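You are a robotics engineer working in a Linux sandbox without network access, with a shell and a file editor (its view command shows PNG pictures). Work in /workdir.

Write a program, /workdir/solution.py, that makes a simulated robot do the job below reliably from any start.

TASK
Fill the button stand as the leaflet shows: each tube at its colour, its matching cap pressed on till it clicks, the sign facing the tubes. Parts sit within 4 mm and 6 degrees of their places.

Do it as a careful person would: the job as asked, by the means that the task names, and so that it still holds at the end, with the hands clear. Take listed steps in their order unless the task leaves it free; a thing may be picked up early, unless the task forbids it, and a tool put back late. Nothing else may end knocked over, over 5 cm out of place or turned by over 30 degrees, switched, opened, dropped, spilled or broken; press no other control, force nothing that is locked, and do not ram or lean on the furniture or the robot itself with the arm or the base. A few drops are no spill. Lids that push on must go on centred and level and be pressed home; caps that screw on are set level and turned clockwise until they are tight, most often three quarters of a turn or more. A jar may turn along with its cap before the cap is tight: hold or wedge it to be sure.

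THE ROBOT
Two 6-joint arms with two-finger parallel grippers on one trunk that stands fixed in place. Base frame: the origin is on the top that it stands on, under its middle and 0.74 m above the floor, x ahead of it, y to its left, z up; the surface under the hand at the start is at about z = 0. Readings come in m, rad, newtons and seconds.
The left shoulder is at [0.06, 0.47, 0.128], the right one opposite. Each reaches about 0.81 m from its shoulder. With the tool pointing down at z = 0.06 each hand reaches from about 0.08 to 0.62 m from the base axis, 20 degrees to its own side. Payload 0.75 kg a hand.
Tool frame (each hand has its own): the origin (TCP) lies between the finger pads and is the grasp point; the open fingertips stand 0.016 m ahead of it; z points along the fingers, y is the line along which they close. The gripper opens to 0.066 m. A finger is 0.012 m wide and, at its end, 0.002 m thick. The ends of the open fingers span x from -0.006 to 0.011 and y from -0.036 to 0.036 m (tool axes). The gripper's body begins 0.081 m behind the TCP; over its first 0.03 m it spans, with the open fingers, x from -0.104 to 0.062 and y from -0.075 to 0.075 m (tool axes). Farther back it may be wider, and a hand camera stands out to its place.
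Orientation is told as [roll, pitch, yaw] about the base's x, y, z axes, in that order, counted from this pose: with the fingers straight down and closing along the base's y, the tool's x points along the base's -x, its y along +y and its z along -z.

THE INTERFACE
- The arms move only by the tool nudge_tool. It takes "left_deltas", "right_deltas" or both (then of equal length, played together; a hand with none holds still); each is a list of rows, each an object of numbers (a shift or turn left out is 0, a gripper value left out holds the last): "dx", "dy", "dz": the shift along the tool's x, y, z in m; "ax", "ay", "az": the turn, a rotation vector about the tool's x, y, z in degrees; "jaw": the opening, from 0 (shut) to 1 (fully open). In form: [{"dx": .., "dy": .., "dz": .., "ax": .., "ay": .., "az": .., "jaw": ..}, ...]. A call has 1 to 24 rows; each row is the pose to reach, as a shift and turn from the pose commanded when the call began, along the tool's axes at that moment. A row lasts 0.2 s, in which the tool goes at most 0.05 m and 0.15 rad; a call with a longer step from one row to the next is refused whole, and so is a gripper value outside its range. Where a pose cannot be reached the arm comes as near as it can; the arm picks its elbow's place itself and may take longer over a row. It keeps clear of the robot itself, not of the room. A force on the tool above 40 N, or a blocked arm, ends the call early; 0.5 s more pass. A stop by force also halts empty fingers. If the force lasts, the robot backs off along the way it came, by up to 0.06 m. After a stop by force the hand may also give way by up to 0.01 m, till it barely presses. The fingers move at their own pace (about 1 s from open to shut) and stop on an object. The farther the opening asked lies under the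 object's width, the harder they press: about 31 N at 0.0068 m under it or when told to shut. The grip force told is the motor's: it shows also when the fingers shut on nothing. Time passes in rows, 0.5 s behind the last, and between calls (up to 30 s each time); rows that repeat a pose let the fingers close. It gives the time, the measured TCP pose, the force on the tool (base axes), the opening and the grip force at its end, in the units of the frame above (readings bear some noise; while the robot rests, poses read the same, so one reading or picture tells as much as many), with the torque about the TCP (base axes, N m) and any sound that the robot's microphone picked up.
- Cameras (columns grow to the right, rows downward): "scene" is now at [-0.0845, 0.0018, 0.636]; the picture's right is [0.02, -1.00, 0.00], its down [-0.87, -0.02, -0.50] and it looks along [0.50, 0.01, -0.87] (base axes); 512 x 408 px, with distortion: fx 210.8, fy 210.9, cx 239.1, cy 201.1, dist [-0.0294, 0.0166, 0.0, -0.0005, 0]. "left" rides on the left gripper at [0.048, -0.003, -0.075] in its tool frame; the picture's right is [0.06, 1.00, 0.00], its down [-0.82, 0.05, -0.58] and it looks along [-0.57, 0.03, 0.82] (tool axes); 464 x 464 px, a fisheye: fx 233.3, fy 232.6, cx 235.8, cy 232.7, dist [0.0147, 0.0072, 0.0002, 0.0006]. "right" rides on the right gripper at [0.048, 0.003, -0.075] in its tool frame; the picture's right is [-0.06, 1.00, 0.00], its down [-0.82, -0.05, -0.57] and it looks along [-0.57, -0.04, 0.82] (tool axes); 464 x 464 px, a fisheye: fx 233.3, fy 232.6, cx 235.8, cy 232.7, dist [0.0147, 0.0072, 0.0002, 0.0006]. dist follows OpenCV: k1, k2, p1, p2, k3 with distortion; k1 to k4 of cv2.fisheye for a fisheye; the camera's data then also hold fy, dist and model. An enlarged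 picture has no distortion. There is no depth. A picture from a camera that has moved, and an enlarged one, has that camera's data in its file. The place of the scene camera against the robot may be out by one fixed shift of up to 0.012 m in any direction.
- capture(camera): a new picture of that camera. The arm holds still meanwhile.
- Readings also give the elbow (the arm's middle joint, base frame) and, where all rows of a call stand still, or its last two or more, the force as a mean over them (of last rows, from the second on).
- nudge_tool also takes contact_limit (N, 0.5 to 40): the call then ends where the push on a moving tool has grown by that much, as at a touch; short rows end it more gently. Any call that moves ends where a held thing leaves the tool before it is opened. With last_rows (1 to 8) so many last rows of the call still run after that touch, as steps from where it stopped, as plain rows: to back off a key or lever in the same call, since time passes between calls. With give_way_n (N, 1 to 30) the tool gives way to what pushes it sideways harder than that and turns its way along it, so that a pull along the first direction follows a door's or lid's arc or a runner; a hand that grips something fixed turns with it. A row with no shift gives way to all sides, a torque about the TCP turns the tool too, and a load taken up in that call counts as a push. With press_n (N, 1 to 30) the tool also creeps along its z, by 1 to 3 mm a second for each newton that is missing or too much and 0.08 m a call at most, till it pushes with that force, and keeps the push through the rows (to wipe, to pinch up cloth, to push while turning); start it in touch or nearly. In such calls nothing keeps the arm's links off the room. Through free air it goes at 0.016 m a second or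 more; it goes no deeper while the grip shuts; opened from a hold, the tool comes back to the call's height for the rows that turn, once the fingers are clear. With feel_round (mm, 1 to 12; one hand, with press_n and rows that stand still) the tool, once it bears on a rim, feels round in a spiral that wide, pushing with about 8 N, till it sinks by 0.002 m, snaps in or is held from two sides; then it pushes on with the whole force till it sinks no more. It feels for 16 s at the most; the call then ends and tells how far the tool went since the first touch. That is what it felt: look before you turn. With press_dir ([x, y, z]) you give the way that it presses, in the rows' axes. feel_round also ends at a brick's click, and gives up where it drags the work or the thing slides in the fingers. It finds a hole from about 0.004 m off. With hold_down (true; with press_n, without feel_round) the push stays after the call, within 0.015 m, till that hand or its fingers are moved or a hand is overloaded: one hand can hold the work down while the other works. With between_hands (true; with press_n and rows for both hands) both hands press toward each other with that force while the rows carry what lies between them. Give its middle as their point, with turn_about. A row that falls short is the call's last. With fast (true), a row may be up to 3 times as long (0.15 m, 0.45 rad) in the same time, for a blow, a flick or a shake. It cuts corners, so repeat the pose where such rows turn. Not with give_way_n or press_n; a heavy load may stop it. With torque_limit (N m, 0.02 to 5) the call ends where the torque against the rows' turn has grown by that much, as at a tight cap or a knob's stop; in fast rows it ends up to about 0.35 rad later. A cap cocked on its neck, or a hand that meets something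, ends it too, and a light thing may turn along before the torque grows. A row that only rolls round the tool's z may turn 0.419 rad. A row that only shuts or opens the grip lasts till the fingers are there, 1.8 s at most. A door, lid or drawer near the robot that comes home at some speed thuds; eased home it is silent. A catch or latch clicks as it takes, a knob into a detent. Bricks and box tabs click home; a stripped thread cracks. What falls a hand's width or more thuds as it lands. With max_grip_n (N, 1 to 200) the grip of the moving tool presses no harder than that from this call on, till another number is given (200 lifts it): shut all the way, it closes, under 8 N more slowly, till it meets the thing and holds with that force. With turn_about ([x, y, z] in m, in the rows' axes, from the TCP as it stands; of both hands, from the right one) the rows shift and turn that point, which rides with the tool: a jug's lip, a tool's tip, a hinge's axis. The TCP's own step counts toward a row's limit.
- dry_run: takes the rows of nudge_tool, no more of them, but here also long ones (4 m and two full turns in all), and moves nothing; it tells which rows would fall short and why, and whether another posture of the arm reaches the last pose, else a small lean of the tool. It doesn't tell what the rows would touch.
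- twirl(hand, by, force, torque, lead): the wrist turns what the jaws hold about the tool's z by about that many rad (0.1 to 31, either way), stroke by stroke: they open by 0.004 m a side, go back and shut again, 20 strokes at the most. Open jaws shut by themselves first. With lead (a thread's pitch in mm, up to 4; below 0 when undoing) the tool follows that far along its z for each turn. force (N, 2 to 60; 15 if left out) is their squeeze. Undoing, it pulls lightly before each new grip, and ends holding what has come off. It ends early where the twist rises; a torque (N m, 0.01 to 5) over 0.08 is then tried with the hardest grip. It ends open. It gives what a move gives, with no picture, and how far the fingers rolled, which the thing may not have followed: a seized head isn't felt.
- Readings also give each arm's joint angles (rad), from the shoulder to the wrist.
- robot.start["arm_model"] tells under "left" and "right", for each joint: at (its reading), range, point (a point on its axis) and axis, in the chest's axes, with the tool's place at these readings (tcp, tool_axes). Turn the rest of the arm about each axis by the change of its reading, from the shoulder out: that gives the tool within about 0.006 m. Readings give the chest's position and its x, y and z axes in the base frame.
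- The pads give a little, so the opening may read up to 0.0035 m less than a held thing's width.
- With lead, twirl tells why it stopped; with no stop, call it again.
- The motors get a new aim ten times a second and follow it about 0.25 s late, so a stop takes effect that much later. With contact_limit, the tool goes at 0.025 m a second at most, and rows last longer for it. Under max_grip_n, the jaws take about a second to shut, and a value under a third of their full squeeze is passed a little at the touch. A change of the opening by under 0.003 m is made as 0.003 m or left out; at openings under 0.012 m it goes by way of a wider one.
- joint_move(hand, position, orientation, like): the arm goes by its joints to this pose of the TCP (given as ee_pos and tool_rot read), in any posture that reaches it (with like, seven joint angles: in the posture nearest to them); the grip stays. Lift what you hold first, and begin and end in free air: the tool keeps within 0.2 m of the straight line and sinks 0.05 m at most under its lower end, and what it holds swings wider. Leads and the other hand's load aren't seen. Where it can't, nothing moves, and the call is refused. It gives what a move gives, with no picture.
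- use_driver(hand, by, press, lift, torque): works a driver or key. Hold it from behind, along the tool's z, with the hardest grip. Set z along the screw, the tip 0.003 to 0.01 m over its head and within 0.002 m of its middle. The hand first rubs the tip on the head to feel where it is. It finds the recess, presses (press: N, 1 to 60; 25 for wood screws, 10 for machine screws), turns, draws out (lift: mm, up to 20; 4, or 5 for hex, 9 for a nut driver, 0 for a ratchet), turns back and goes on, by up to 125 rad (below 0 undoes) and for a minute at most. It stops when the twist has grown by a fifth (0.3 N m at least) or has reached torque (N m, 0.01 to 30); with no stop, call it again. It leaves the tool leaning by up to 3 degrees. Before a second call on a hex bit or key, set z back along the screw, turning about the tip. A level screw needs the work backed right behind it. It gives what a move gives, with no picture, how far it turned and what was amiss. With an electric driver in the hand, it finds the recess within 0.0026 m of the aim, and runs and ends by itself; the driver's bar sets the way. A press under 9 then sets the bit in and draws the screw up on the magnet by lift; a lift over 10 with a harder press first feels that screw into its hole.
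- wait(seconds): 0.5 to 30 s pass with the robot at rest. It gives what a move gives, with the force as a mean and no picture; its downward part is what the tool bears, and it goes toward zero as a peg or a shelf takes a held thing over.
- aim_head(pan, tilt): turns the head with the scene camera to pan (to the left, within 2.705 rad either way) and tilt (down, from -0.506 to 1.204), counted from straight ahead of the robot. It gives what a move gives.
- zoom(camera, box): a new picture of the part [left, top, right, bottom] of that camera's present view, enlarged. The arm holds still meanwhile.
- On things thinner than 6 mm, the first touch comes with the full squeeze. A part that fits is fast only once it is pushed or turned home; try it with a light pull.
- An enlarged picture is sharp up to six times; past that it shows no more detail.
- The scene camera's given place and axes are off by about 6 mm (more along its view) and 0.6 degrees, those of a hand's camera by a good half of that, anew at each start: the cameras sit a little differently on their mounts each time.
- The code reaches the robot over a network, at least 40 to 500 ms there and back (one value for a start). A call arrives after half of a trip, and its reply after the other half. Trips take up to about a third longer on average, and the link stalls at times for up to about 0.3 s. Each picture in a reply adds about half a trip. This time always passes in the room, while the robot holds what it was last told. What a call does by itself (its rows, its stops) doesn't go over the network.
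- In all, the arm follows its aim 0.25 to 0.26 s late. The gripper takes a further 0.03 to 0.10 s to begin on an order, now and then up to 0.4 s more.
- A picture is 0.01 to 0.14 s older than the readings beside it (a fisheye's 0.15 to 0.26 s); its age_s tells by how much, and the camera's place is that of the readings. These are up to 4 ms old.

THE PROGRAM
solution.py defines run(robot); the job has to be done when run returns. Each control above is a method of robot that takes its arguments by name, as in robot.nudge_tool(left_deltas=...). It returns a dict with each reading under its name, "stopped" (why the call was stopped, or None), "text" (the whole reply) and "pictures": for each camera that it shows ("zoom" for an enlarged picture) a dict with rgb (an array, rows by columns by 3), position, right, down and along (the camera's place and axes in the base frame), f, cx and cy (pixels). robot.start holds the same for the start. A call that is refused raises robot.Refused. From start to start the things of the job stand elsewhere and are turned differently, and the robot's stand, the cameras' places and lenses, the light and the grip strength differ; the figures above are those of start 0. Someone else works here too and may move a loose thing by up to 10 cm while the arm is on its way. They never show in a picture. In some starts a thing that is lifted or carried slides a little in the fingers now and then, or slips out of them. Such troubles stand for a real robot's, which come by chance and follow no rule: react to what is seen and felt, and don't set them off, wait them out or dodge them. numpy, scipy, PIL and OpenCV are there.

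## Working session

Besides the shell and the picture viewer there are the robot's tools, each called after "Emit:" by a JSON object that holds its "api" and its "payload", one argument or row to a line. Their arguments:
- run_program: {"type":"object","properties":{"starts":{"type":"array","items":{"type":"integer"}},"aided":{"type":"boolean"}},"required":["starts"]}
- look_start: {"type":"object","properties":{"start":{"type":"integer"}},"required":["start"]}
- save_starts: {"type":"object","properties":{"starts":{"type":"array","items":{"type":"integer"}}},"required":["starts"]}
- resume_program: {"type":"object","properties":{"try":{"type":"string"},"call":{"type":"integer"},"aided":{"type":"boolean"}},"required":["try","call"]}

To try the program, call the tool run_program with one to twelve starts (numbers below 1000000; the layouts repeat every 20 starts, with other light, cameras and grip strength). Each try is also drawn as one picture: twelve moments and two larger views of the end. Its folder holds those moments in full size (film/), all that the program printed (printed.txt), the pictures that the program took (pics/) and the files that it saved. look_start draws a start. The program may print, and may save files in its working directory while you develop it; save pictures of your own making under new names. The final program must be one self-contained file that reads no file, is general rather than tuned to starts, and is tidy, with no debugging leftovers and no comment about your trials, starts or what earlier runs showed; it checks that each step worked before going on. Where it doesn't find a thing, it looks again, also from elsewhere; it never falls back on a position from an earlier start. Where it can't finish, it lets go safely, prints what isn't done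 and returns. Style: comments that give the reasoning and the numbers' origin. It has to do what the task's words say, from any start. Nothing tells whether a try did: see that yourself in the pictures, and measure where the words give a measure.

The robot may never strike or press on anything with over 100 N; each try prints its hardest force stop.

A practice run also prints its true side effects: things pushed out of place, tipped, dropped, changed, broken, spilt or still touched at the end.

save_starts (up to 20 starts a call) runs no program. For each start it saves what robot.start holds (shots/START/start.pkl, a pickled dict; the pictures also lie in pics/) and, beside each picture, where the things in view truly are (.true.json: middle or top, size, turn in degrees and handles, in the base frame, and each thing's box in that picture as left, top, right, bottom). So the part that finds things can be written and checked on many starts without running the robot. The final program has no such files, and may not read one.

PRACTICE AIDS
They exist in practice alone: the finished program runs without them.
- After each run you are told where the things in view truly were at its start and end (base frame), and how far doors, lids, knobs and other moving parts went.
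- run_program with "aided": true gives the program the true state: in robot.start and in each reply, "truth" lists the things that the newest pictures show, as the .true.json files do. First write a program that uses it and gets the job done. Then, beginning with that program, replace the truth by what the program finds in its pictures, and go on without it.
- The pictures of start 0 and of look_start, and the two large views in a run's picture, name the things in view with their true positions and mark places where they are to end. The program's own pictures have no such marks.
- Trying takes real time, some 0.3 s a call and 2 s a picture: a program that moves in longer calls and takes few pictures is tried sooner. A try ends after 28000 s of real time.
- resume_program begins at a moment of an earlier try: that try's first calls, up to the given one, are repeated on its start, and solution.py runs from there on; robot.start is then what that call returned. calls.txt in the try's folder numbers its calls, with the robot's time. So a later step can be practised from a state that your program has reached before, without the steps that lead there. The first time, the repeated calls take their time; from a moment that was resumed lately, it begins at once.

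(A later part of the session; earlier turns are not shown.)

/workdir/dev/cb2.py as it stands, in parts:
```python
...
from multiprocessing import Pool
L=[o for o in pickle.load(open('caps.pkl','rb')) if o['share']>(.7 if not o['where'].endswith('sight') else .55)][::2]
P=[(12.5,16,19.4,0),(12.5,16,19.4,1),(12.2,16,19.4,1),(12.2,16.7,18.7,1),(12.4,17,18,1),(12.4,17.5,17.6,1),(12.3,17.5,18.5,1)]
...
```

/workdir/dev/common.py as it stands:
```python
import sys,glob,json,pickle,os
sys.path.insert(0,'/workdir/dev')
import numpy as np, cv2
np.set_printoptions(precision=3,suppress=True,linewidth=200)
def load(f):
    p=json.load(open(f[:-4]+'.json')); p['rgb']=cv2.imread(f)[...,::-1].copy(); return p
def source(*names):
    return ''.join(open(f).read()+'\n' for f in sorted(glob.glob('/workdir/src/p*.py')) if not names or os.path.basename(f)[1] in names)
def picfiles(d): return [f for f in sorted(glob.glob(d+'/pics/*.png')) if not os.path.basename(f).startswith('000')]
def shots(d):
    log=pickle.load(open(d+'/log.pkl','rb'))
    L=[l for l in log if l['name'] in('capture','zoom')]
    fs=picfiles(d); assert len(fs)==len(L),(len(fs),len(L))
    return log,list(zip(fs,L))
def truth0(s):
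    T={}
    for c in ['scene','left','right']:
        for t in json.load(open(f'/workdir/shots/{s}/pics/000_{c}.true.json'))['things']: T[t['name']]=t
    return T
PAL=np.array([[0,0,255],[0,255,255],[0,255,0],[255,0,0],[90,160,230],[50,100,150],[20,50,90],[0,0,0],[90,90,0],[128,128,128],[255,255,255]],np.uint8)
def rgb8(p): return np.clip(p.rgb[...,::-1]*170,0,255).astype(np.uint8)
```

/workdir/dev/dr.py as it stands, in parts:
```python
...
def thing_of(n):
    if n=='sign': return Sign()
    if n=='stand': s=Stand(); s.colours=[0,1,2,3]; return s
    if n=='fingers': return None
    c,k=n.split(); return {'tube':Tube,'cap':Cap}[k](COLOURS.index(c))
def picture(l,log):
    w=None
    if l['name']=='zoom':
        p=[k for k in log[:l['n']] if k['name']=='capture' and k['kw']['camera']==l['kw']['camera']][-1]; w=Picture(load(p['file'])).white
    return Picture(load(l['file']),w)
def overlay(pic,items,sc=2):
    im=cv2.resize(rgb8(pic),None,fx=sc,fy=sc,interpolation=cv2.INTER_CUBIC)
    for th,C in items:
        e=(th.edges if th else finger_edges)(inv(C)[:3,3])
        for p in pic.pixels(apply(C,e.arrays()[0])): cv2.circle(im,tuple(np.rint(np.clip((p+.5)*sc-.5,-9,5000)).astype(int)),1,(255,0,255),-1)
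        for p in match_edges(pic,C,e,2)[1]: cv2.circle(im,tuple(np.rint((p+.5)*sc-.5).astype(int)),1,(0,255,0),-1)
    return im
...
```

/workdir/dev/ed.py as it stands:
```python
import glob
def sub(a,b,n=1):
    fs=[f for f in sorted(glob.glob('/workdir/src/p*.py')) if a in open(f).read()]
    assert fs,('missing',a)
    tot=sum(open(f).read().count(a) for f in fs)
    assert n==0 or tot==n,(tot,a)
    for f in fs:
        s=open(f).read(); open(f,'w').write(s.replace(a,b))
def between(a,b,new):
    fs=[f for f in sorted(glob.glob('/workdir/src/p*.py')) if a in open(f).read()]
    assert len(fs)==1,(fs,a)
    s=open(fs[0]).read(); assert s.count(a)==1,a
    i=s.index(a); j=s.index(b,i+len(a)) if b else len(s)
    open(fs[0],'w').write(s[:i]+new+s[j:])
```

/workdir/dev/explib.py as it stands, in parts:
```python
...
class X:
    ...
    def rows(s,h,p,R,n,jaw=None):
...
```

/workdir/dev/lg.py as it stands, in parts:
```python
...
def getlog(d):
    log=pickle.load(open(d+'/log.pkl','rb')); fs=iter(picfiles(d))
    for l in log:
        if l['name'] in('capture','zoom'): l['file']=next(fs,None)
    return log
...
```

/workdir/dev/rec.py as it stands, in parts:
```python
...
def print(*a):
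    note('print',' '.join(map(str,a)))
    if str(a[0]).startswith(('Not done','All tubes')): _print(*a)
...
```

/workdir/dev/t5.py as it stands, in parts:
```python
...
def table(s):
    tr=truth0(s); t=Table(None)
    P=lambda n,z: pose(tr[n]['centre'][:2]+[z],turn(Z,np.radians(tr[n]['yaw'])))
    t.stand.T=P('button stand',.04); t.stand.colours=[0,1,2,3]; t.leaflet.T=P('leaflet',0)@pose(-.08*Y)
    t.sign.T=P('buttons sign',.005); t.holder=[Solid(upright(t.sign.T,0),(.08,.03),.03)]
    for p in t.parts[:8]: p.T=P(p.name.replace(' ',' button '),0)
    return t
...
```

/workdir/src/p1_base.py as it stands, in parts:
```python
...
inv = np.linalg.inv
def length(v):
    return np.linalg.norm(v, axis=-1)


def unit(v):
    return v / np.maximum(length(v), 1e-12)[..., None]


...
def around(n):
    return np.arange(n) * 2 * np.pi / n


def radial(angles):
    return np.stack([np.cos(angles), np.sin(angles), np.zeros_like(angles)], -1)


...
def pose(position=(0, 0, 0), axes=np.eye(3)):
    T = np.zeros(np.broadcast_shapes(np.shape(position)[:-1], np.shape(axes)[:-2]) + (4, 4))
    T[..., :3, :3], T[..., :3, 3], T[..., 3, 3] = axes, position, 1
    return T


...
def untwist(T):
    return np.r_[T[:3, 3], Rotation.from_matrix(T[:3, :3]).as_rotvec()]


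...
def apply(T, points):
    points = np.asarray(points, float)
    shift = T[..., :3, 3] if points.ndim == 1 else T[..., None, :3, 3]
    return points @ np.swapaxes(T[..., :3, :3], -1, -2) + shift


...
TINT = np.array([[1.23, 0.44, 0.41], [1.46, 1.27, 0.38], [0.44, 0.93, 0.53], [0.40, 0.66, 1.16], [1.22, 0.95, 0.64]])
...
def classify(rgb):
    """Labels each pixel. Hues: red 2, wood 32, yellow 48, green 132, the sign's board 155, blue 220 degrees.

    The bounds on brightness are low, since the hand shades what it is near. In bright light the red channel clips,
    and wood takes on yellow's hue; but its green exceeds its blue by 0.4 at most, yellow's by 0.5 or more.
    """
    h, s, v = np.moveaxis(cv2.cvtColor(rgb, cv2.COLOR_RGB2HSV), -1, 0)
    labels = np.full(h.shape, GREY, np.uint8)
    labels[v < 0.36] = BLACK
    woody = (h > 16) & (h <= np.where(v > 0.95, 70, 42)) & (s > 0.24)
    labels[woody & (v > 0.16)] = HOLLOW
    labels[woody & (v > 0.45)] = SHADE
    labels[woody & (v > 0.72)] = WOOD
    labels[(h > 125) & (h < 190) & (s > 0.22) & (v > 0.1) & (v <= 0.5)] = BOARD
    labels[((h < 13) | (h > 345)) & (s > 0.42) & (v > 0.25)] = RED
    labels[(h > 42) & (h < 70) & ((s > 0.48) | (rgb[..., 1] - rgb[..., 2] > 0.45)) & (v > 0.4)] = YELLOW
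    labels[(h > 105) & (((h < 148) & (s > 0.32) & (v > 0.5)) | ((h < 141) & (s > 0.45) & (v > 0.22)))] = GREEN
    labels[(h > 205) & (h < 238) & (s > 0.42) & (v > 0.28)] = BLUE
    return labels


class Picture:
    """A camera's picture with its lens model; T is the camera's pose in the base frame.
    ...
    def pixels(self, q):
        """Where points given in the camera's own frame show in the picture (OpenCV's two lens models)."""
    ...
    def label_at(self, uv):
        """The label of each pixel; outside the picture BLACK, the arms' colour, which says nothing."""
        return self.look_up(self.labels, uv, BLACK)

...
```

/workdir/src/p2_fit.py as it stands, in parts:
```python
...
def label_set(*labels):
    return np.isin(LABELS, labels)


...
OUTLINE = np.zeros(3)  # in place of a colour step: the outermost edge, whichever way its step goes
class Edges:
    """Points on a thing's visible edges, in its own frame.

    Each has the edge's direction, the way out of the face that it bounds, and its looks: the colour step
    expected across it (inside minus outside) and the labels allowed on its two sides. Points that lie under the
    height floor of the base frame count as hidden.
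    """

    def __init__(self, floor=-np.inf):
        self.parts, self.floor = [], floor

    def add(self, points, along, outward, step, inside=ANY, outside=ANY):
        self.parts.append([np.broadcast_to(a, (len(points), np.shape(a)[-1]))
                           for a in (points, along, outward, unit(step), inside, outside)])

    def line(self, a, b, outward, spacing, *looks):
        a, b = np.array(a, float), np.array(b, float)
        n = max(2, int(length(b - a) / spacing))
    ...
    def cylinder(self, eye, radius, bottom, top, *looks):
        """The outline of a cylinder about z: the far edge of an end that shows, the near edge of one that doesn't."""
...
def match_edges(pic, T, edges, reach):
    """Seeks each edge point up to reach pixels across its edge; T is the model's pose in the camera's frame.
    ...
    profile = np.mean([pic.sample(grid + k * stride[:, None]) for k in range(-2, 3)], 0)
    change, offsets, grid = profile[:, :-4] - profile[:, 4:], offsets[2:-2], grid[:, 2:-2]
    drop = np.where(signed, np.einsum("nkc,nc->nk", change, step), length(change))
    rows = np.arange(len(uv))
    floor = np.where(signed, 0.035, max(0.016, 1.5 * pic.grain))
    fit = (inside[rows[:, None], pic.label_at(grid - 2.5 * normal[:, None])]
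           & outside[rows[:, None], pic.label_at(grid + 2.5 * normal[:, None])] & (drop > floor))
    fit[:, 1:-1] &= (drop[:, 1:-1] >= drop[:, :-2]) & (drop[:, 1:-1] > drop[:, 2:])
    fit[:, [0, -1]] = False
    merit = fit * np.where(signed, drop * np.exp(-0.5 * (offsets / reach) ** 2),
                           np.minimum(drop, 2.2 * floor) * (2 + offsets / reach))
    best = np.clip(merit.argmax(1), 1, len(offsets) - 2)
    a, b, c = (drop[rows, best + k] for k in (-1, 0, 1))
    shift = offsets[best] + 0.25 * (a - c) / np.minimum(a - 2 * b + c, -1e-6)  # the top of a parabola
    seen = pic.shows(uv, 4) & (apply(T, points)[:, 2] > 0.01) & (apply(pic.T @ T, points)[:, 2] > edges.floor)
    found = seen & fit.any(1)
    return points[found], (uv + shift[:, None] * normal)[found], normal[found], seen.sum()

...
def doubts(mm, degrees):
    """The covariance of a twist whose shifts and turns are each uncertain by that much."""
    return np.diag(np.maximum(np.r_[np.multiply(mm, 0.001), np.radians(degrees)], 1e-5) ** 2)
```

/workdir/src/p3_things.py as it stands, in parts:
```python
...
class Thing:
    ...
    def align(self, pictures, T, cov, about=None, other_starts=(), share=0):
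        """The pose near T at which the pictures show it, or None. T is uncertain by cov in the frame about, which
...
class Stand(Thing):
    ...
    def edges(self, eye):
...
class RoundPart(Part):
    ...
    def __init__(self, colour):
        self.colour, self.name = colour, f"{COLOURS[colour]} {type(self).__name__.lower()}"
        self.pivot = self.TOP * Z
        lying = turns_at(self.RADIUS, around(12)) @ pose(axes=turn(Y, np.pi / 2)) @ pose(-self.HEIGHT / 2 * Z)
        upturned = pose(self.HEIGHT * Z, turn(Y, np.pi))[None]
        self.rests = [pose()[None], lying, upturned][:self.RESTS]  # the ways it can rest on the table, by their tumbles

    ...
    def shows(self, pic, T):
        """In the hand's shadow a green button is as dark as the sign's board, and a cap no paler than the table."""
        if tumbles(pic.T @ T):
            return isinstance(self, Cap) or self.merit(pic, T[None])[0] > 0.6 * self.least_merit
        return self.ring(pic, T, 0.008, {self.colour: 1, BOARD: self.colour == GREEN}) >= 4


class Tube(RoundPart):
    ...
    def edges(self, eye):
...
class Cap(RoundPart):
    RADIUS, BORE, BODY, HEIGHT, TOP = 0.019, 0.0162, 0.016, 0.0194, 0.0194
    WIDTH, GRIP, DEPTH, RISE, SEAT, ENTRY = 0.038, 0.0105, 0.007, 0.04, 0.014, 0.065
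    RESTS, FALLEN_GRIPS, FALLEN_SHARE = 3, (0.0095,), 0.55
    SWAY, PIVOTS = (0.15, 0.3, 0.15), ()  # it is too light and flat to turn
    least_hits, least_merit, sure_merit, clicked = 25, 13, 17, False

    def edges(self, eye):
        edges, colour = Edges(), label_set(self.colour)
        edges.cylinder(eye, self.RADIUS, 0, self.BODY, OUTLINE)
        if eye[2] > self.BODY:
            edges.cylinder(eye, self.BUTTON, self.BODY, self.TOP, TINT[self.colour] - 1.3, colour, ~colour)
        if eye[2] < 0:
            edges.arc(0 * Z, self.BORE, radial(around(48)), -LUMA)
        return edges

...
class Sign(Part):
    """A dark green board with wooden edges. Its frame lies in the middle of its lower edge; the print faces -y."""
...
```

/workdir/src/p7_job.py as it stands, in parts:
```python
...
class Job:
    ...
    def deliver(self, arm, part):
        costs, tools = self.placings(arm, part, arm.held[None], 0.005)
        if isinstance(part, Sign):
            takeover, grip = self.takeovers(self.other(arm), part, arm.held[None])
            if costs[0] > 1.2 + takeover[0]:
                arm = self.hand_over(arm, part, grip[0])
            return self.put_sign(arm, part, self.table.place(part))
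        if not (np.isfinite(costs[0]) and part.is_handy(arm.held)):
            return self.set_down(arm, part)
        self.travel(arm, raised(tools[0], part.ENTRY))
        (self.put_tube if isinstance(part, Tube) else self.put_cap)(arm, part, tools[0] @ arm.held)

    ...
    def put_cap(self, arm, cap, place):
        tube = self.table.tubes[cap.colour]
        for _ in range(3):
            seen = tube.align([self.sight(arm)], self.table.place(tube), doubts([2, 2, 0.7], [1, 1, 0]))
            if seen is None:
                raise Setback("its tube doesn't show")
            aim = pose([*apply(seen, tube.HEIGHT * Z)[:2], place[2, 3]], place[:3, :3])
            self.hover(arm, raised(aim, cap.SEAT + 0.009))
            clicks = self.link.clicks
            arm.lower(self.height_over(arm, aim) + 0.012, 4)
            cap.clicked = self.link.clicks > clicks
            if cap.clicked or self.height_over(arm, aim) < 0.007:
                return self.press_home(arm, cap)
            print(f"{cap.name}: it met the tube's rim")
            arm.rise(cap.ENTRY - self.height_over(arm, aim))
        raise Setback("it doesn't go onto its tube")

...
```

```bash
cd /workdir/dev; python3 - <<'E'
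from ed import *
sub('''    height floor of the base frame count as hidden.
    """

    def __init__(self, floor=-np.inf):
        self.parts, self.floor = [], floor''','''    height floor of the base frame count as hidden. Outlines are sought within outline_reach pixels at most.
    """

    def __init__(self, floor=-np.inf):
        self.parts, self.floor, self.outline_reach = [], floor, np.inf''')
sub('''    fit[:, [0, -1]] = False
''','''    fit &= signed | (np.abs(offsets) < edges.outline_reach)
    fit[:, [0, -1]] = False
''')
sub('''        edges, colour = Edges(), label_set(self.colour)
        edges.cylinder(eye, self.RADIUS, 0, self.BODY, OUTLINE)
        if eye[2] > self.BODY:
            edges.cylinder(eye, self.BUTTON, self.BODY, self.TOP, TINT[self.colour] - 1.3, colour, ~colour)
''','''        edges, colour = Edges(), label_set(*self.shades)
        edges.cylinder(eye, self.RADIUS, 0, self.BODY, OUTLINE)
        if eye[2] > self.BODY:  # the button, whose edges are rounded, leads the fit: the shadow can pass for the outline
            edges.cylinder(eye, self.BUTTON, self.BODY + 0.001, self.TOP - 0.0004, TINT[self.colour] - 1.3, colour, ~colour)
            edges.outline_reach = 1.6
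''')
sub('''        self.pivot = self.TOP * Z
''','''        self.shades = (GREEN, BOARD) if colour == GREEN else (colour,)  # in shadow, green is as dark as the sign's board
        self.pivot = self.TOP * Z
''')
sub('''        """In the hand's shadow a green button is as dark as the sign's board, and a cap no paler than the table."""
''','''        """In the hand's shadow a fallen cap is no paler than the table, so its edges alone have to do."""
''')
sub('''{self.colour: 1, BOARD: self.colour == GREEN}) >= 4''','''dict.fromkeys(self.shades, 1)) >= 4''')
E
cat > cb3.py <<'E'
from dr import *
from multiprocessing import Pool
L=[o for o in pickle.load(open('caps.pkl','rb')) if o['share']>.2 and not (o['run'][-3:] in('123','127') and o['where'].endswith('sight') and o['share']<.45)]
def one(o):
    pic=Picture(load(o['file'])); pic.T=o['cam']; cap=thing_of(o['thing']); E=inv(pic.T)
    T=o['T']; rng=np.random.default_rng(o['n']); r=[]; u=unit(T[:3,3]-pic.T[:3,3])
    for k in range(2):
        s=pose(rng.normal(0,.002,3))@T
        S=cap.align([pic],s,doubts([3,3,2.5],[.3,.3,.3]))
        if S is None: r.append([np.nan]*3); continue
        p,uv,nm,n=match_edges(pic,E@S,cap.edges(inv(E@S)[:3,3]),2)
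        d=(S-T)[:3,3]*1e3; r.append([d@u,length(d-(d@u)*u),len(p)/n])
    return r
R=np.array(Pool(2).map(one,L,20))
for w in ('grasp','sight','check'):
    m=np.array([o['where'].endswith(w) for o in L]); r=R[m]
    print(w,len(r),'fail',np.isnan(r[...,0]).sum(),'d',np.nanpercentile(r[...,0],[1,10,50,90,99]).round(1),'perp',np.nanpercentile(r[...,1],[50,90,99]).round(1),'repeat',np.nanpercentile(abs(r[:,0,0]-r[:,1,0]),[50,90,99,100]).round(1),'sh',np.nanpercentile(r[...,2],[0,1,10,50]).round(2))
print([(o['run'][:3]+o['run'][9:],o['n'],r[:,0].round().tolist()) for o,r in zip(L,R) if not abs(r[:,0]).max()<3][:25])
E
time python3 cb3.py
```

```text
grasp 420 fail 1 d [-1.7 -0.7 -0.3  0.1  5.8] perp [0.1 0.2 1.9] repeat [0.1 0.3 5.5 8.1] sh [0.39 0.61 0.85 0.94]
sight 259 fail 5 d [-4.2 -0.6 -0.3  0.3  2.1] perp [0.2 0.4 2.1] repeat [0.1 1.7 5.9 7.3] sh [0.33 0.44 0.73 0.91]
check 104 fail 0 d [-0.8 -0.5 -0.2  0.   0.5] perp [0.1 0.2 0.3] repeat [0.1 0.3 0.6 0.8] sh [0.85 0.86 0.89 0.96]
[('01810', 250, [-0.0, -6.0]), ('01810', 255, [0.0, -4.0]), ('01812', 343, [4.0, 4.0]), ('01812', 373, [-0.0, -3.0]), ('01816', 522, [-0.0, -5.0]), ('01918', 259, [-4.0, nan]), ('01918', 288, [-0.0, -4.0]), ('01918', 408, [4.0, -0.0]), ('01918', 413, [-0.0, -3.0]), ('0193', 382, [nan, 0.0]), ('0193', 406, [-0.0, -3.0]), ('021100', 309, [-1.0, -6.0]), ('021101', 249, [nan, -0.0]), ('021101', 287, [-3.0, -0.0]), ('021102', 235, [nan, nan]), ('021102', 237, [nan, -0.0]), ('021103', 201, [1.0, -3.0]), ('021103', 225, [4.0, -0.0]), ('021103', 237, [-0.0, 3.0]), ('021104', 288, [-0.0, -4.0]), ('021107', 275, [nan, -1.0]), ('021109', 176, [-1.0, 5.0]), ('021109', 231, [4.0, -0.0]), ('025120', 196, [-0.0, nan]), ('025123', 173, [-0.0, -4.0])]
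real	0m46.971s
user	1m29.752s
sys	0m2.903s
```

```bash
cd /workdir/dev; python3 - <<'E'
from ed import *
sub('''    fit &= signed | (np.abs(offsets) < edges.outline_reach)
''','''    fit &= signed | (reach <= edges.outline_reach)
''')
sub('''Outlines are sought within outline_reach pixels at most.''','''Outlines count only in a search as narrow as outline_reach.''')
sub('edges.outline_reach = 1.6','edges.outline_reach = 2')
E
python3 cb3.py
```

```text
grasp 420 fail 0 d [-1.2 -0.6 -0.2  0.2  7.8] perp [0.1 0.3 2. ] repeat [0.1 0.3 0.5 1. ] sh [0.77 0.82 0.88 0.95]
sight 259 fail 4 d [-1.1 -0.4  0.   0.7  1.1] perp [0.3 0.5 0.6] repeat [0.1 0.4 1.3 4.3] sh [0.5  0.62 0.81 0.92]
check 104 fail 0 d [-0.8 -0.5 -0.2  0.2  0.8] perp [0.1 0.2 0.3] repeat [0.1 0.3 0.9 1.1] sh [0.85 0.87 0.89 0.96]
[('01812', 343, [4.0, 4.0]), ('01918', 259, [nan, -2.0]), ('021102', 235, [nan, nan]), ('021102', 237, [nan, nan]), ('025123', 208, [7.0, 7.0]), ('025123', 210, [7.0, 7.0]), ('025123', 213, [8.0, 8.0]), ('025123', 268, [3.0, -0.0]), ('025123', 284, [8.0, 8.0]), ('025123', 338, [-0.0, -3.0]), ('025123', 357, [6.0, 6.0]), ('025123', 359, [6.0, 6.0]), ('025123', 362, [7.0, 8.0]), ('025127', 238, [9.0, 9.0]), ('025127', 242, [8.0, 8.0]), ('025127', 245, [8.0, 8.0]), ('025127', 308, [nan, nan])]
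```

```bash
cd /workdir/dev; cat > t1.py <<'E'
from dr import *
L={(o['run'][:3]+o['run'][9:],o['n']):o for o in pickle.load(open('caps.pkl','rb'))}
ims=[]
for k in [('01918', 259),('021102', 235),('025127', 308),('025123', 338)]:
    o=L[k]; pic=Picture(load(o['file'])); cap=thing_of(o['thing']); pic.T=o['cam']
    S=cap.align([pic],o['T'],doubts([3,3,2.5],[.3,.3,.3]))
    uv=np.rint(pic.pixels(apply(o['C'],0.0194*Z+0.009*radial(around(12))))).astype(int)
    hsv=cv2.cvtColor(pic.rgb,cv2.COLOR_RGB2HSV)
    print(k,o['where'][-20:],S is None,pic.label_at(uv),np.median(hsv[uv[:,1],uv[:,0]],0))
    c=uv.mean(0).astype(int)*3
    a=overlay(pic,[(cap,o['C'])],3); b=cv2.resize(PAL[pic.labels],None,fx=3,fy=3,interpolation=0)
    ims.append(np.vstack([i[c[1]-200:c[1]+150,c[0]-200:c[0]+200] for i in(a,b)]))
cv2.imwrite('../view/a.png',np.hstack(ims))
E
python3 t1.py
```

```text
('01918', 259) deliver>set_down False [2 2 9 9 9 2 2 2 9 9 9 2] [124.654   0.361   0.933]
('021102', 235) >put_cap>hover>sight True [9 2 8 9 7 7 7 7 9 9 9 9] [123.684   0.357   0.377]
('025127', 308) set_down True [2 9 2 9 9 9 9 9 9 9 2 2] [51.943  0.107  0.789]
('025123', 338) >put_cap>hover>sight False [2 2 2 2 2 2 2 2 2 2 2 2] [126.593   0.4     0.6  ]
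```

View /workdir/view/a.png

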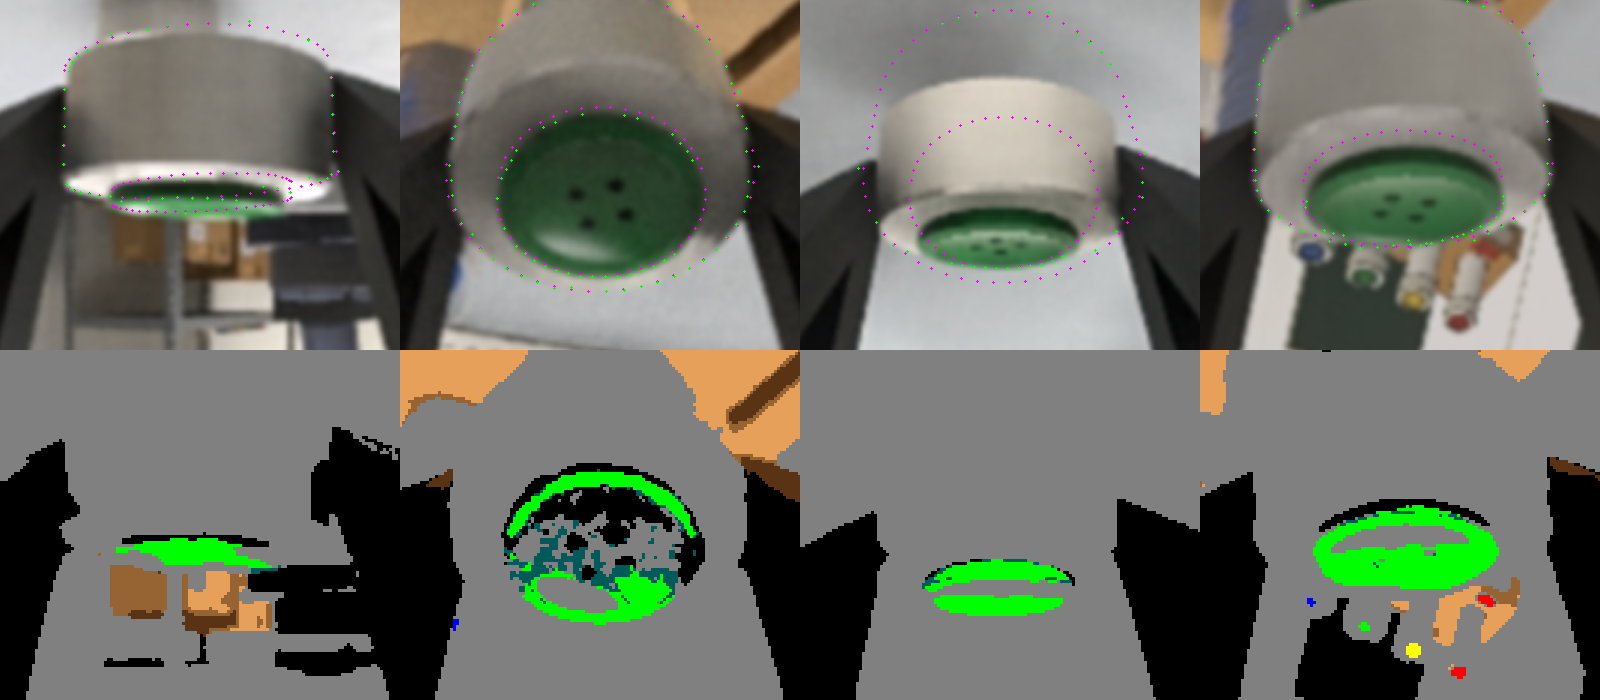

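```bash
cd /workdir/dev; python3 - <<'E'
from ed import *
sub('labels[(h > 125) & (h < 190)','labels[(h > 105) & (h < 190)')
E
cat > cb4.py <<'E'
from dr import *
from multiprocessing import Pool
L=[o for o in pickle.load(open('caps.pkl','rb')) if o['share']>.2]
def one(o):
    pic=Picture(load(o['file'])); pic.T=o['cam']; cap=thing_of(o['thing']); E=inv(pic.T)
    T=o['T']; about=pose(apply(T,cap.GRIP*Z),pic.T[:3,:3]@np.array([Y,X,-Z]).T)
    S=cap.align([pic],T,doubts([3,3,3],[.3,4,.3]),about)
    if S is None: return [np.nan]*3
    p,uv,nm,n=match_edges(pic,E@S,cap.edges(inv(E@S)[:3,3]),2)
    return [untwist(inv(about)@S@inv(T)@about)[4]*57.3,len(p)/n,np.degrees(np.arcsin(unit(inv(E@T)[:3,3])[2]))]
R=np.array(Pool(2).map(one,L,20))
for w in ('grasp','sight','check'):
  for lo,hi in((0,45),(45,60),(60,91)):
    m=np.array([o['where'].endswith(w) for o in L])&(R[:,2]>=lo)&(R[:,2]<hi); r=R[m]
    if len(r): print(w,lo,len(r),'tilt',np.nanpercentile(r[:,0],[1,10,50,90,99]).round(1),'sh',np.nanpercentile(r[:,1],[0,1,10,50]).round(2))
print([(o['run'][:3]+o['run'][9:],o['n'],o['where'][-2:],float(r[0].round())) for o,r in zip(L,R) if not abs(r[0])<5][:40])
E
python3 cb4.py
```

```text
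grasp 0 25 tilt [0.  0.2 0.5 0.9 1.6] sh [0.82 0.83 0.85 0.93]
grasp 45 177 tilt [-0.1  0.3  0.8  1.2  1.5] sh [0.81 0.83 0.87 0.94]
grasp 60 218 tilt [-1.2 -0.4  0.3  1.   1.4] sh [0.81 0.86 0.9  0.97]
sight 0 68 tilt [-0.8  0.   0.7  1.5  4.8] sh [0.75 0.75 0.83 0.91]
sight 45 221 tilt [-2.   0.2  0.9  1.6  6.7] sh [0.37 0.41 0.85 0.93]
sight 60 2 tilt [1.7 1.7 1.7 1.7 1.7] sh [0.99 0.99 0.99 1.  ]
check 45 40 tilt [0.3 0.4 0.8 1.4 1.5] sh [0.87 0.88 0.89 0.92]
check 60 64 tilt [-0.   0.2  0.6  1.3  1.5] sh [0.85 0.87 0.9  0.98]
[('01918', 389, 'wn', 6.0), ('025123', 234, 'ht', 7.0), ('025123', 239, 'ht', 7.0), ('025123', 242, 'ht', 7.0), ('025123', 246, 'ht', 6.0), ('025123', 250, 'ht', 7.0), ('025123', 252, 'ht', 7.0), ('025123', 254, 'ht', 6.0), ('025123', 256, 'ht', 7.0), ('025123', 268, 'wn', 8.0), ('025127', 308, 'wn', nan)]
```

```bash
cd /workdir/dev; python3 - <<'E'
from ed import *
sub('''    SWAY, PIVOTS = (0.15, 0.3, 0.15), ()  # it is too light and flat to turn
''','''    SWAY = (0.15, 3, 0.15)
''')
sub('''        tube = self.table.tubes[cap.colour]
        for _ in range(3):''','''        tube = self.table.tubes[cap.colour]
        for _ in range(2):''')
E
cat sg.py; python3 sg.py 025_start125 318-392 | cut -c1-200
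```

```text
# sg.py RUN : true sign pose in the true stand frame through the sign step
import sys; args=sys.argv[1:]; sys.argv=['x']
from lg import *
log=getlog(rundir(args[0])); tr={}; on=False; a,b=(map(int,args[1].split('-')) if len(args)>1 else (0,9999))
S0=None
for l in log:
    new={t['name']:t for t in l['truth'] or []}; tr.update(new)
    if 'put_sign' in l['where'] or 'check_sign' in l['where']: on=True
    if not on or not a<=l['n']<=b: continue
    st=tr['button stand']; S=pose(st['centre'][:2]+[.04],turn(Z,np.radians(st['yaw'])))
    if S0 is None: S0=S
    o=f"{l['n']} {l['where'][-22:]} {l['name'][:4]}"
    if l['name']=='nudge_tool':
        h=next(k[:-7] for k in l['kw'] if k.endswith('_deltas')); s=l['state']; A=l['arms'][h]
        T=inv(l['stand'])@A['tool']; r=l['kw'][h+'_deltas'][1]
        d=T[:3,:3]@[r['dx'],r['dy'],r['dz']]
        o+=f" {h[0]} cmd{f(d,1e3)} tcp{f(T[:3,3],1e3)} F{f(S[:3,:3].T@s[h+'_contact_force'])}"+(' STOP' if l['stopped'] else '')
    if 'buttons sign' in new and l['name']!='nudge_tool':
        t=new['buttons sign']; o+=f" true{f(apply(inv(S),t['centre'])-[0,.0382,.054],1e3)} t{t['tilt']} yaw{t['yaw']-st['yaw']:.0f} stand{f(apply(inv(S0),st['centre'])[:2],1e3,0)} t{st['tilt']}"
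    for n in l['notes']:
        if n[0]=='print': o+=' || '+n[1]
        elif n[1]['thing']=='sign' and l['kw']['camera']=='scene': o+=f" |{n[1]['hits']}/{n[1]['share']:.2f}"
    if l['name']=='nudge_tool' or '||' in o or '|' in o: print(o)
318 >put_sign>hover>settle nudg r cmd[-0.3 0.1 -3.2] tcp[-31.1 38.5 168.8] F[0.4 0.4 0.6]
319 >put_sign>hover>settle nudg r cmd[-0.2 -0.2 -2.2] tcp[-31.2 37.9 163.1] F[0.7 1.5 0.4]
320 >put_sign>hover>settle nudg r cmd[-0.6 0.6 3.4] tcp[-31.6 38.3 166.5] F[0.5 0.4 1.7]
322 er>sight>outside_views zoom true[-0.7 -1.1 43.0] t11 yaw0 stand[0 0] t0 |83/0.23 |109/0.30 |15/0.04 |31/0.09 |37/0.10 |52/0.14 |51/0.14 |56/0.16
324 deliver>put_sign nudg r cmd[1.3 3.1 -14.6] tcp[-30.0 39.8 150.2] F[-0.3 -1.0 0.5]
325 deliver>put_sign nudg r cmd[0.2 -3.9 -1.6] tcp[-32.7 37.1 140.3] F[-0.8 -1.4 -1.9]
327 gn>sight>outside_views zoom true[-1.9 -1.8 16.0] t11 yaw0 stand[0 0] t0 |74/0.26 |74/0.26 |16/0.05 |12/0.04 |34/0.12 |21/0.08 |74/0.26 |18/0.07
328 gn>sight>outside_views zoom true[-1.9 -1.8 16.0] t11 yaw0 stand[0 0] t0 || corners [-0.0053  0.0206] [ 10.4  -3.6  -7.7  -0.6 -10.6   0.1]
329 ver>put_sign>work_into nudg r cmd[-2.7 2.5 12.5] tcp[-33.7 35.6 160.1] F[-2.0 -3.0 -2.3]
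330 ver>put_sign>work_into nudg r cmd[0.4 0.5 -7.7] tcp[-33.3 37.1 159.5] F[-0.5 -1.7 1.9]
331 ver>put_sign>work_into nudg r cmd[-0.0 -0.7 -7.3] tcp[-30.9 36.6 158.7] F[-0.7 -1.2 4.6]
332 ver>put_sign>work_into nudg r cmd[-2.5 -0.0 -6.6] tcp[-29.0 36.0 157.6] F[2.3 0.2 8.5]
333 deliver>put_sign nudg r cmd[4.6 2.9 -26.7] tcp[-25.0 39.4 139.7] F[-3.1 -3.0 13.7]
335 gn>sight>outside_views zoom true[-9.9 -1.0 26.0] t2 yaw-1 stand[0 0] t0 |27/0.10 |24/0.09 |20/0.07 |33/0.12 |57/0.21 |16/0.06 |17/0.06 |24/0.09
336 gn>sight>outside_views zoom true[-9.9 -1.0 26.0] t2 yaw-1 stand[0 0] t0 || corners [0.0134 0.0139] [-12.8   0.4 -13.6  -0.2   0.2   0.6]
337 deliver>put_sign nudg r cmd[13.3 -0.2 -11.4] tcp[-22.0 44.6 125.2] F[-4.0 -1.2 13.5]
339 gn>sight>outside_views zoom true[-9.0 2.9 26.0] t4 yaw0 stand[0 0] t0 |25/0.10 |27/0.11 |10/0.04 |21/0.08 |24/0.09 |23/0.09 |13/0.05 |11/0.04 |14/0.06 |24/0.09 |17/0.07 |16/0.06 |24/0.09 |22/0.09 
340 gn>sight>outside_views zoom true[-9.0 2.9 26.0] t4 yaw0 stand[0 0] t0 || sign: no camera shows its face
341 survey>park>travel nudg l cmd[-120.1 44.3 45.3] tcp[5.6 419.7 228.2] F[0.7 0.5 -0.2]
342 survey>park>travel nudg r cmd[-1.7 3.7 44.8] tcp[-16.9 37.9 141.9] F[-2.8 -4.3 -1.6]
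343 survey>park>travel nudg r cmd[-6.7 6.1 27.4] tcp[-16.5 42.9 155.9] F[0.6 -0.1 -1.2]
344 survey>park>travel nudg r cmd[-5.9 0.9 13.6] tcp[-20.3 45.5 172.7] F[3.4 4.9 1.0]
345 survey>park>travel nudg r cmd[-13.7 -350.7 214.9] tcp[-10.2 -318.9 385.0] F[-0.6 0.1 -2.6]
346 survey>park>travel nudg r cmd[-81.3 -125.2 -117.1] tcp[-79.6 -456.1 268.2] F[1.9 -1.8 1.0]
351 st_watcher>park>travel nudg l cmd[-118.4 -4.1 64.5] tcp[3.6 295.6 274.0] F[0.2 -0.1 0.0]
354 eliver>put_sign>travel nudg r cmd[141.5 112.0 -16.1] tcp[24.7 -299.7 270.5] F[-3.4 -1.8 -2.5]
355 eliver>put_sign>travel nudg r cmd[-140.6 295.2 -123.8] tcp[-13.9 41.2 173.3] F[0.3 0.5 0.6]
357 gn>sight>outside_views zoom true[0.8 0.6 75.0] t3 yaw0 stand[0 0] t0 |98/0.26 |106/0.29 |38/0.11 |65/0.18 |71/0.20 |66/0.18 |78/0.22 |72/0.20
359 >put_sign>hover>settle nudg r cmd[-8.1 -5.4 -12.2] tcp[-24.9 40.6 152.9] F[2.7 4.8 -0.1]
360 >put_sign>hover>settle nudg r cmd[-1.6 -2.3 10.7] tcp[-26.2 38.9 163.3] F[2.6 4.7 -0.2]
361 >put_sign>hover>settle nudg r cmd[0.4 -0.4 0.7] tcp[-25.9 38.1 166.8] F[2.0 3.2 0.0]
363 er>sight>outside_views zoom true[-4.8 -1.2 71.0] t12 yaw0 stand[0 0] t0 |65/0.18 |110/0.31 |53/0.15 |38/0.11 |60/0.17 |76/0.21 |71/0.20 |66/0.19
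365 deliver>put_sign nudg r cmd[2.0 5.8 -18.6] tcp[-22.7 36.9 154.9] F[-3.3 -4.8 -2.2]
366 deliver>put_sign nudg r cmd[0.2 -6.7 -1.9] tcp[-24.8 33.2 143.7] F[-0.5 -1.1 -2.0]
368 gn>sight>outside_views zoom true[-3.7 -5.5 49.0] t12 yaw0 stand[0 0] t0 |66/0.20 |70/0.22 |32/0.09 |36/0.11 |44/0.14 |38/0.12 |23/0.08 |19/0.07
369 gn>sight>outside_views zoom true[-3.7 -5.5 49.0] t12 yaw0 stand[0 0] t0 || corners [-0.0153  0.0123] [ 14.7  -6.4   1.5  -0.3 -11.4  -0.3]
370 ver>put_sign>work_into nudg r cmd[-5.4 2.2 4.1] tcp[-30.6 33.6 155.9] F[-1.9 -3.8 -1.1]
371 ver>put_sign>work_into nudg r cmd[2.1 -1.1 -8.6] tcp[-28.8 33.6 147.3] F[-2.9 -3.8 -1.3]
372 deliver>put_sign nudg r cmd[10.5 1.6 -22.2] tcp[-16.5 34.9 130.3] F[-4.7 -4.4 0.8]
374 gn>sight>outside_views zoom true[-7.6 -4.6 30.0] t4 yaw-1 stand[0 0] t0 |24/0.09 |61/0.23 |22/0.08 |23/0.09 |38/0.14 |13/0.05 |6/0.02 |16/0.06
375 gn>sight>outside_views zoom true[-7.6 -4.6 30.0] t4 yaw-1 stand[0 0] t0 || corners [0.0102 0.021 ] [-18.1  -3.3 -15.6   0.3   4.4  -0.3]
376 deliver>put_sign nudg r cmd[9.1 -1.4 -10.5] tcp[-10.6 38.4 124.3] F[-3.8 -0.0 5.2]
378 gn>sight>outside_views zoom true[1.5 -0.6 26.0] t1 yaw-1 stand[0 0] t0 |43/0.16 |34/0.13 |14/0.05 |20/0.08 |35/0.13 |23/0.09 |8/0.03 |14/0.05
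379 gn>sight>outside_views zoom true[1.5 -0.6 26.0] t1 yaw-1 stand[0 0] t0 || corners [0.0193 0.0208] [ -2.1   2.  -20.    0.8   0.6   0.4]
380 deliver>put_sign nudg r cmd[1.0 -0.2 -4.2] tcp[-11.2 38.5 123.6] F[-2.3 -2.7 0.9] STOP
381 deliver>put_sign nudg r cmd[1.6 -0.2 -3.7] tcp[-11.4 39.0 123.4] F[-2.4 -1.3 -0.9]
382 r>put_sign>let_go>jaws nudg r cmd[-0.0 0.0 0.0] tcp[-10.8 38.9 122.1] F[0.1 -1.5 0.1]
383 eliver>put_sign>let_go nudg r cmd[-3.8 2.1 44.8] tcp[-10.8 38.3 167.4] F[-3.6 -5.4 -2.8]
384 r>put_sign>park>travel nudg r cmd[-152.5 -442.6 179.0] tcp[-189.6 -435.1 252.1] F[2.6 -0.4 1.4]
385 r>put_sign>park>travel nudg r cmd[-5.0 -3.4 -26.5] tcp[-196.7 -437.4 225.6] F[1.2 -0.6 1.4]
386 eck_sign>outside_views zoom true[-5.8 -0.9 7.0] t5 yaw0 stand[0 0] t0 |62/0.24 |75/0.29 |75/0.28 |106/0.40 |67/0.21 |63/0.23
387 eck_sign>outside_views zoom true[-5.8 -0.9 7.0] t5 yaw0 stand[0 0] t0 || end 1.1 [ 3.  -2.2  8.3 -0.2 -6.5 -0.2] || sign: it isn't seen down in its slot
388 survey>park>travel nudg l cmd[-119.8 44.5 45.0] tcp[4.3 420.2 229.2] F[-1.4 -0.1 -1.7]
```

```bash
cd /workdir/dev; cat sv.py; python3 sv.py 025_start125:327,335,357,368
```

```text
# sv.py RUN:n ... : best sign fit overlay for pictures n, n+1 (scene zoom, watcher zoom)
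import sys; args=sys.argv[1:]; sys.argv=['x']
from dr import *
cols=[]
for a in args:
    r,ns=a.split(':'); log=getlog(rundir(r))
    for n in map(int,ns.split(',')):
        ims=[]
        for l in log[n-1:n+1]:
            fs=[x[1] for x in l['notes'] if x[0]=='fit' and x[1]['thing']=='sign']; b=max(fs,key=lambda d:d['hits']) if fs else None
            p=picture(l,log); im=overlay(p,[(Sign(),b['C'])] if b else [],1)
            cv2.putText(im,str(l['n']),(10,20),0,.7,(0,255,255),2); ims.append(im)
            if os.environ.get('L'): ims.append(PAL[p.labels])
        cols.append(tile(ims,2 if os.environ.get('L') else 1))
cv2.imwrite('/workdir/view/a.png',tile(cols,len(cols)))
```

View /workdir/view/a.png

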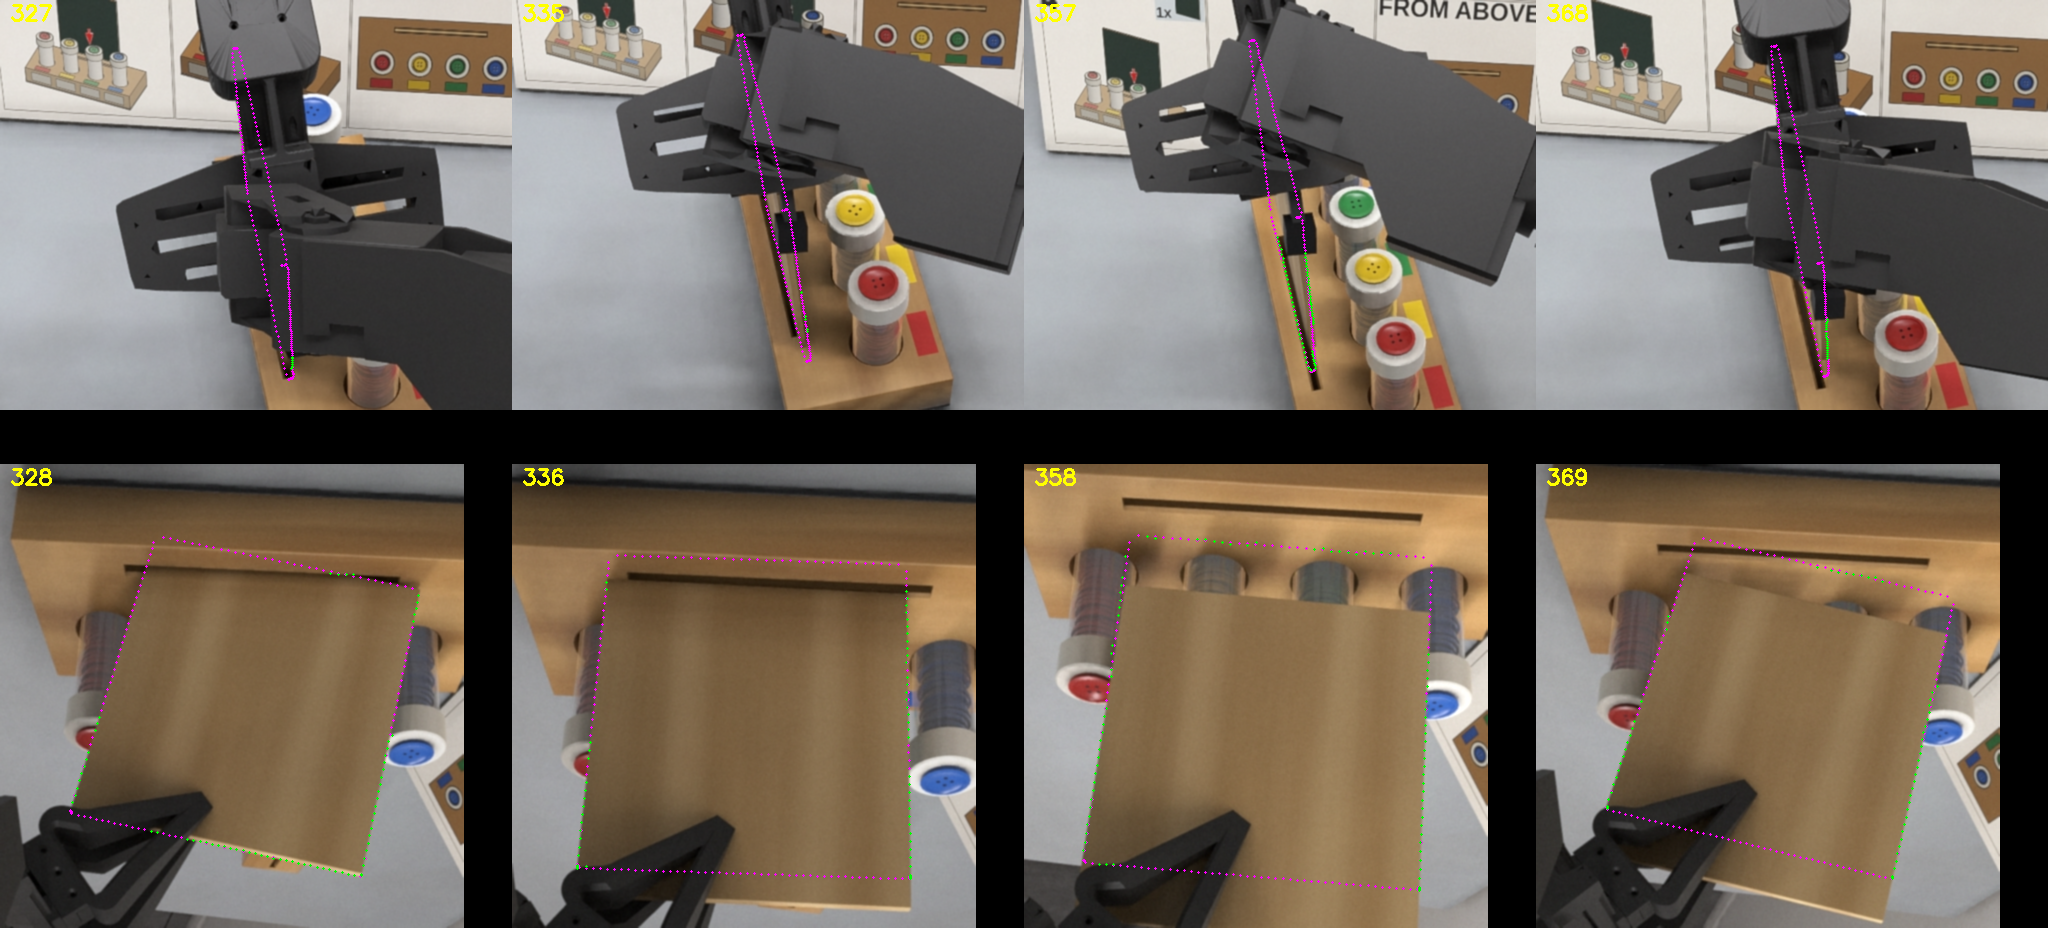

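```bash
cd /workdir/dev; cat > t1.py <<'E'
from dr import *
s=Sign(); rows=[]
for d in sorted(glob.glob('/workdir/runs/02[345]_*')):
    log=getlog(d)
    for l in log:
        if l['name']=='zoom' and l['kw']['camera']=='scene' and ('outside_views' in l['where'] or 'hand_over' in l['where']):
            ls=[l]+([log[l['n']]] if 'outside_views' in l['where'] else []); r=[]
            fs=[[x[1] for x in k['notes'] if x[0]=='fit' and x[1]['thing']=='sign'] for k in ls]
            if not fs[0]: continue
            i=int(np.argmax([b['hits'] for b in fs[0]]))
            for k,F in zip(ls,fs):
                b=F[i]; pic=picture(k,log); pic.T=b['cam']; eye=inv(b['C'])[:3,3]
                p=match_edges(pic,b['C'],s.edges(eye),1.5)[0]
                r.append((len(p),int((p[:,2]>.1595).sum())) if abs(unit(eye-s.pivot)[1])>.3 else (0,0))
            rows.append((max(min(a/35,b/8) for a,b in r),d[-12:].replace('_start',':'),l['n'],r))
rows.sort(); print(len(rows)); [print(r) for r in rows[:16]]
E
python3 t1.py
```

```text
174
(0.75, '025:125', 363, [(0, 0), (74, 6)])
(0.875, '025:125', 339, [(0, 0), (33, 7)])
(1.0, '025:125', 357, [(0, 0), (74, 8)])
(1.0, '025:125', 378, [(0, 0), (41, 8)])
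(1.125, '025:125', 368, [(0, 0), (58, 9)])
(1.125, '025:125', 374, [(0, 0), (51, 9)])
(1.1428571428571428, '025:125', 386, [(0, 0), (40, 19)])
(1.25, '024:107', 98, [(0, 0), (58, 10)])
(1.25, '025:125', 335, [(0, 0), (57, 10)])
(1.5, '025:120', 357, [(39, 9), (89, 12)])
(1.542857142857143, '024:113', 52, [(0, 0), (54, 54)])
(1.7428571428571429, '025:124', 400, [(0, 0), (61, 28)])
(1.8571428571428572, '025:124', 394, [(0, 0), (65, 30)])
(1.8857142857142857, '025:127', 434, [(0, 0), (66, 33)])
(1.9714285714285715, '025:125', 327, [(0, 0), (69, 34)])
(2.1142857142857143, '025:123', 522, [(0, 0), (74, 36)])
```

```bash
cd /workdir/dev; python3 sv.py 024_start107:98 025_start120:357 025_start125:386 024_start113:52; python3 lg.py 024_start107 98-99 | cut -c1-420; python3 sg.py 025_start120 353-366 | grep true | cut -c1-170
```

```text
98 _sign>check_sign>outside_views zoom s | sign [-1.2 -1.2 3.5][0.2 -0.1 0.0] 141/0.54 | sign [-1.1 -2.0 -0.8][-0.4 -0.1 0.2] 145/0.56 | sign [-1.3 1.8 0.8][0.1 0.4 -2.6] 80/0.30 | sign [-0.1 -2.0 -0.2][-1.3 -0.9 0.4] 85/0.29 | sign [-3.5 1.2 0.3][1.6 -0.0 -1.9] 74/0.26 | sign [-0.8 -0.8 0.3][-0.2 -1.3 -1.1] 60/0.22
99 _sign>check_sign>outside_views zoom l | sign [-1.2 -1.2 3.5][0.2 -0.1 0.0] 141/0.54 | sign [-1.1 -2.0 -0.8][-0.4 -0.1 0.2] 145/0.56 | sign [-1.3 1.8 0.8][0.1 0.4 -2.6] 80/0.30 | sign [-0.1 -2.0 -0.2][-1.3 -0.9 0.4] 85/0.29 | sign [-3.5 1.2 0.3][1.6 -0.0 -1.9] 74/0.26 | sign [-0.8 -0.8 0.3][-0.2 -1.3 -1.1] 60/0.22 || end 1.7 [-1.  -2.7 -0.8 -0.4 -0.1  0.2]
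353 gn>sight>outside_views zoom true[-3.3 -1.7 32.0] t11 yaw0 stand[0 0] t0 || corners [-0.0224  0.0058] [ 11.1  -2.1   8.3   0.2 -11.6   0. ]
357 gn>sight>outside_views zoom true[-2.4 -1.2 4.0] t1 yaw0 stand[0 0] t0 |97/0.36 |29/0.11 |94/0.35 |98/0.36 |110/0.40 |23/0.08 |14/0.05 |17/0.06
358 gn>sight>outside_views zoom true[-2.4 -1.2 4.0] t1 yaw0 stand[0 0] t0 || corners [0.0202 0.0235] [ -2.2  -2.3 -21.9   0.2  -1.4  -0.1]
364 eck_sign>outside_views zoom true[0.1 0.4 0.0] t0 yaw0 stand[0 0] t0 |177/0.66 |32/0.11 |18/0.06 |37/0.13 |29/0.10
365 eck_sign>outside_views zoom true[0.1 0.4 0.0] t0 yaw0 stand[0 0] t0 || end 2.9 [ 0.   0.6 -0.2  0.8 -0.1 -0.2]
```

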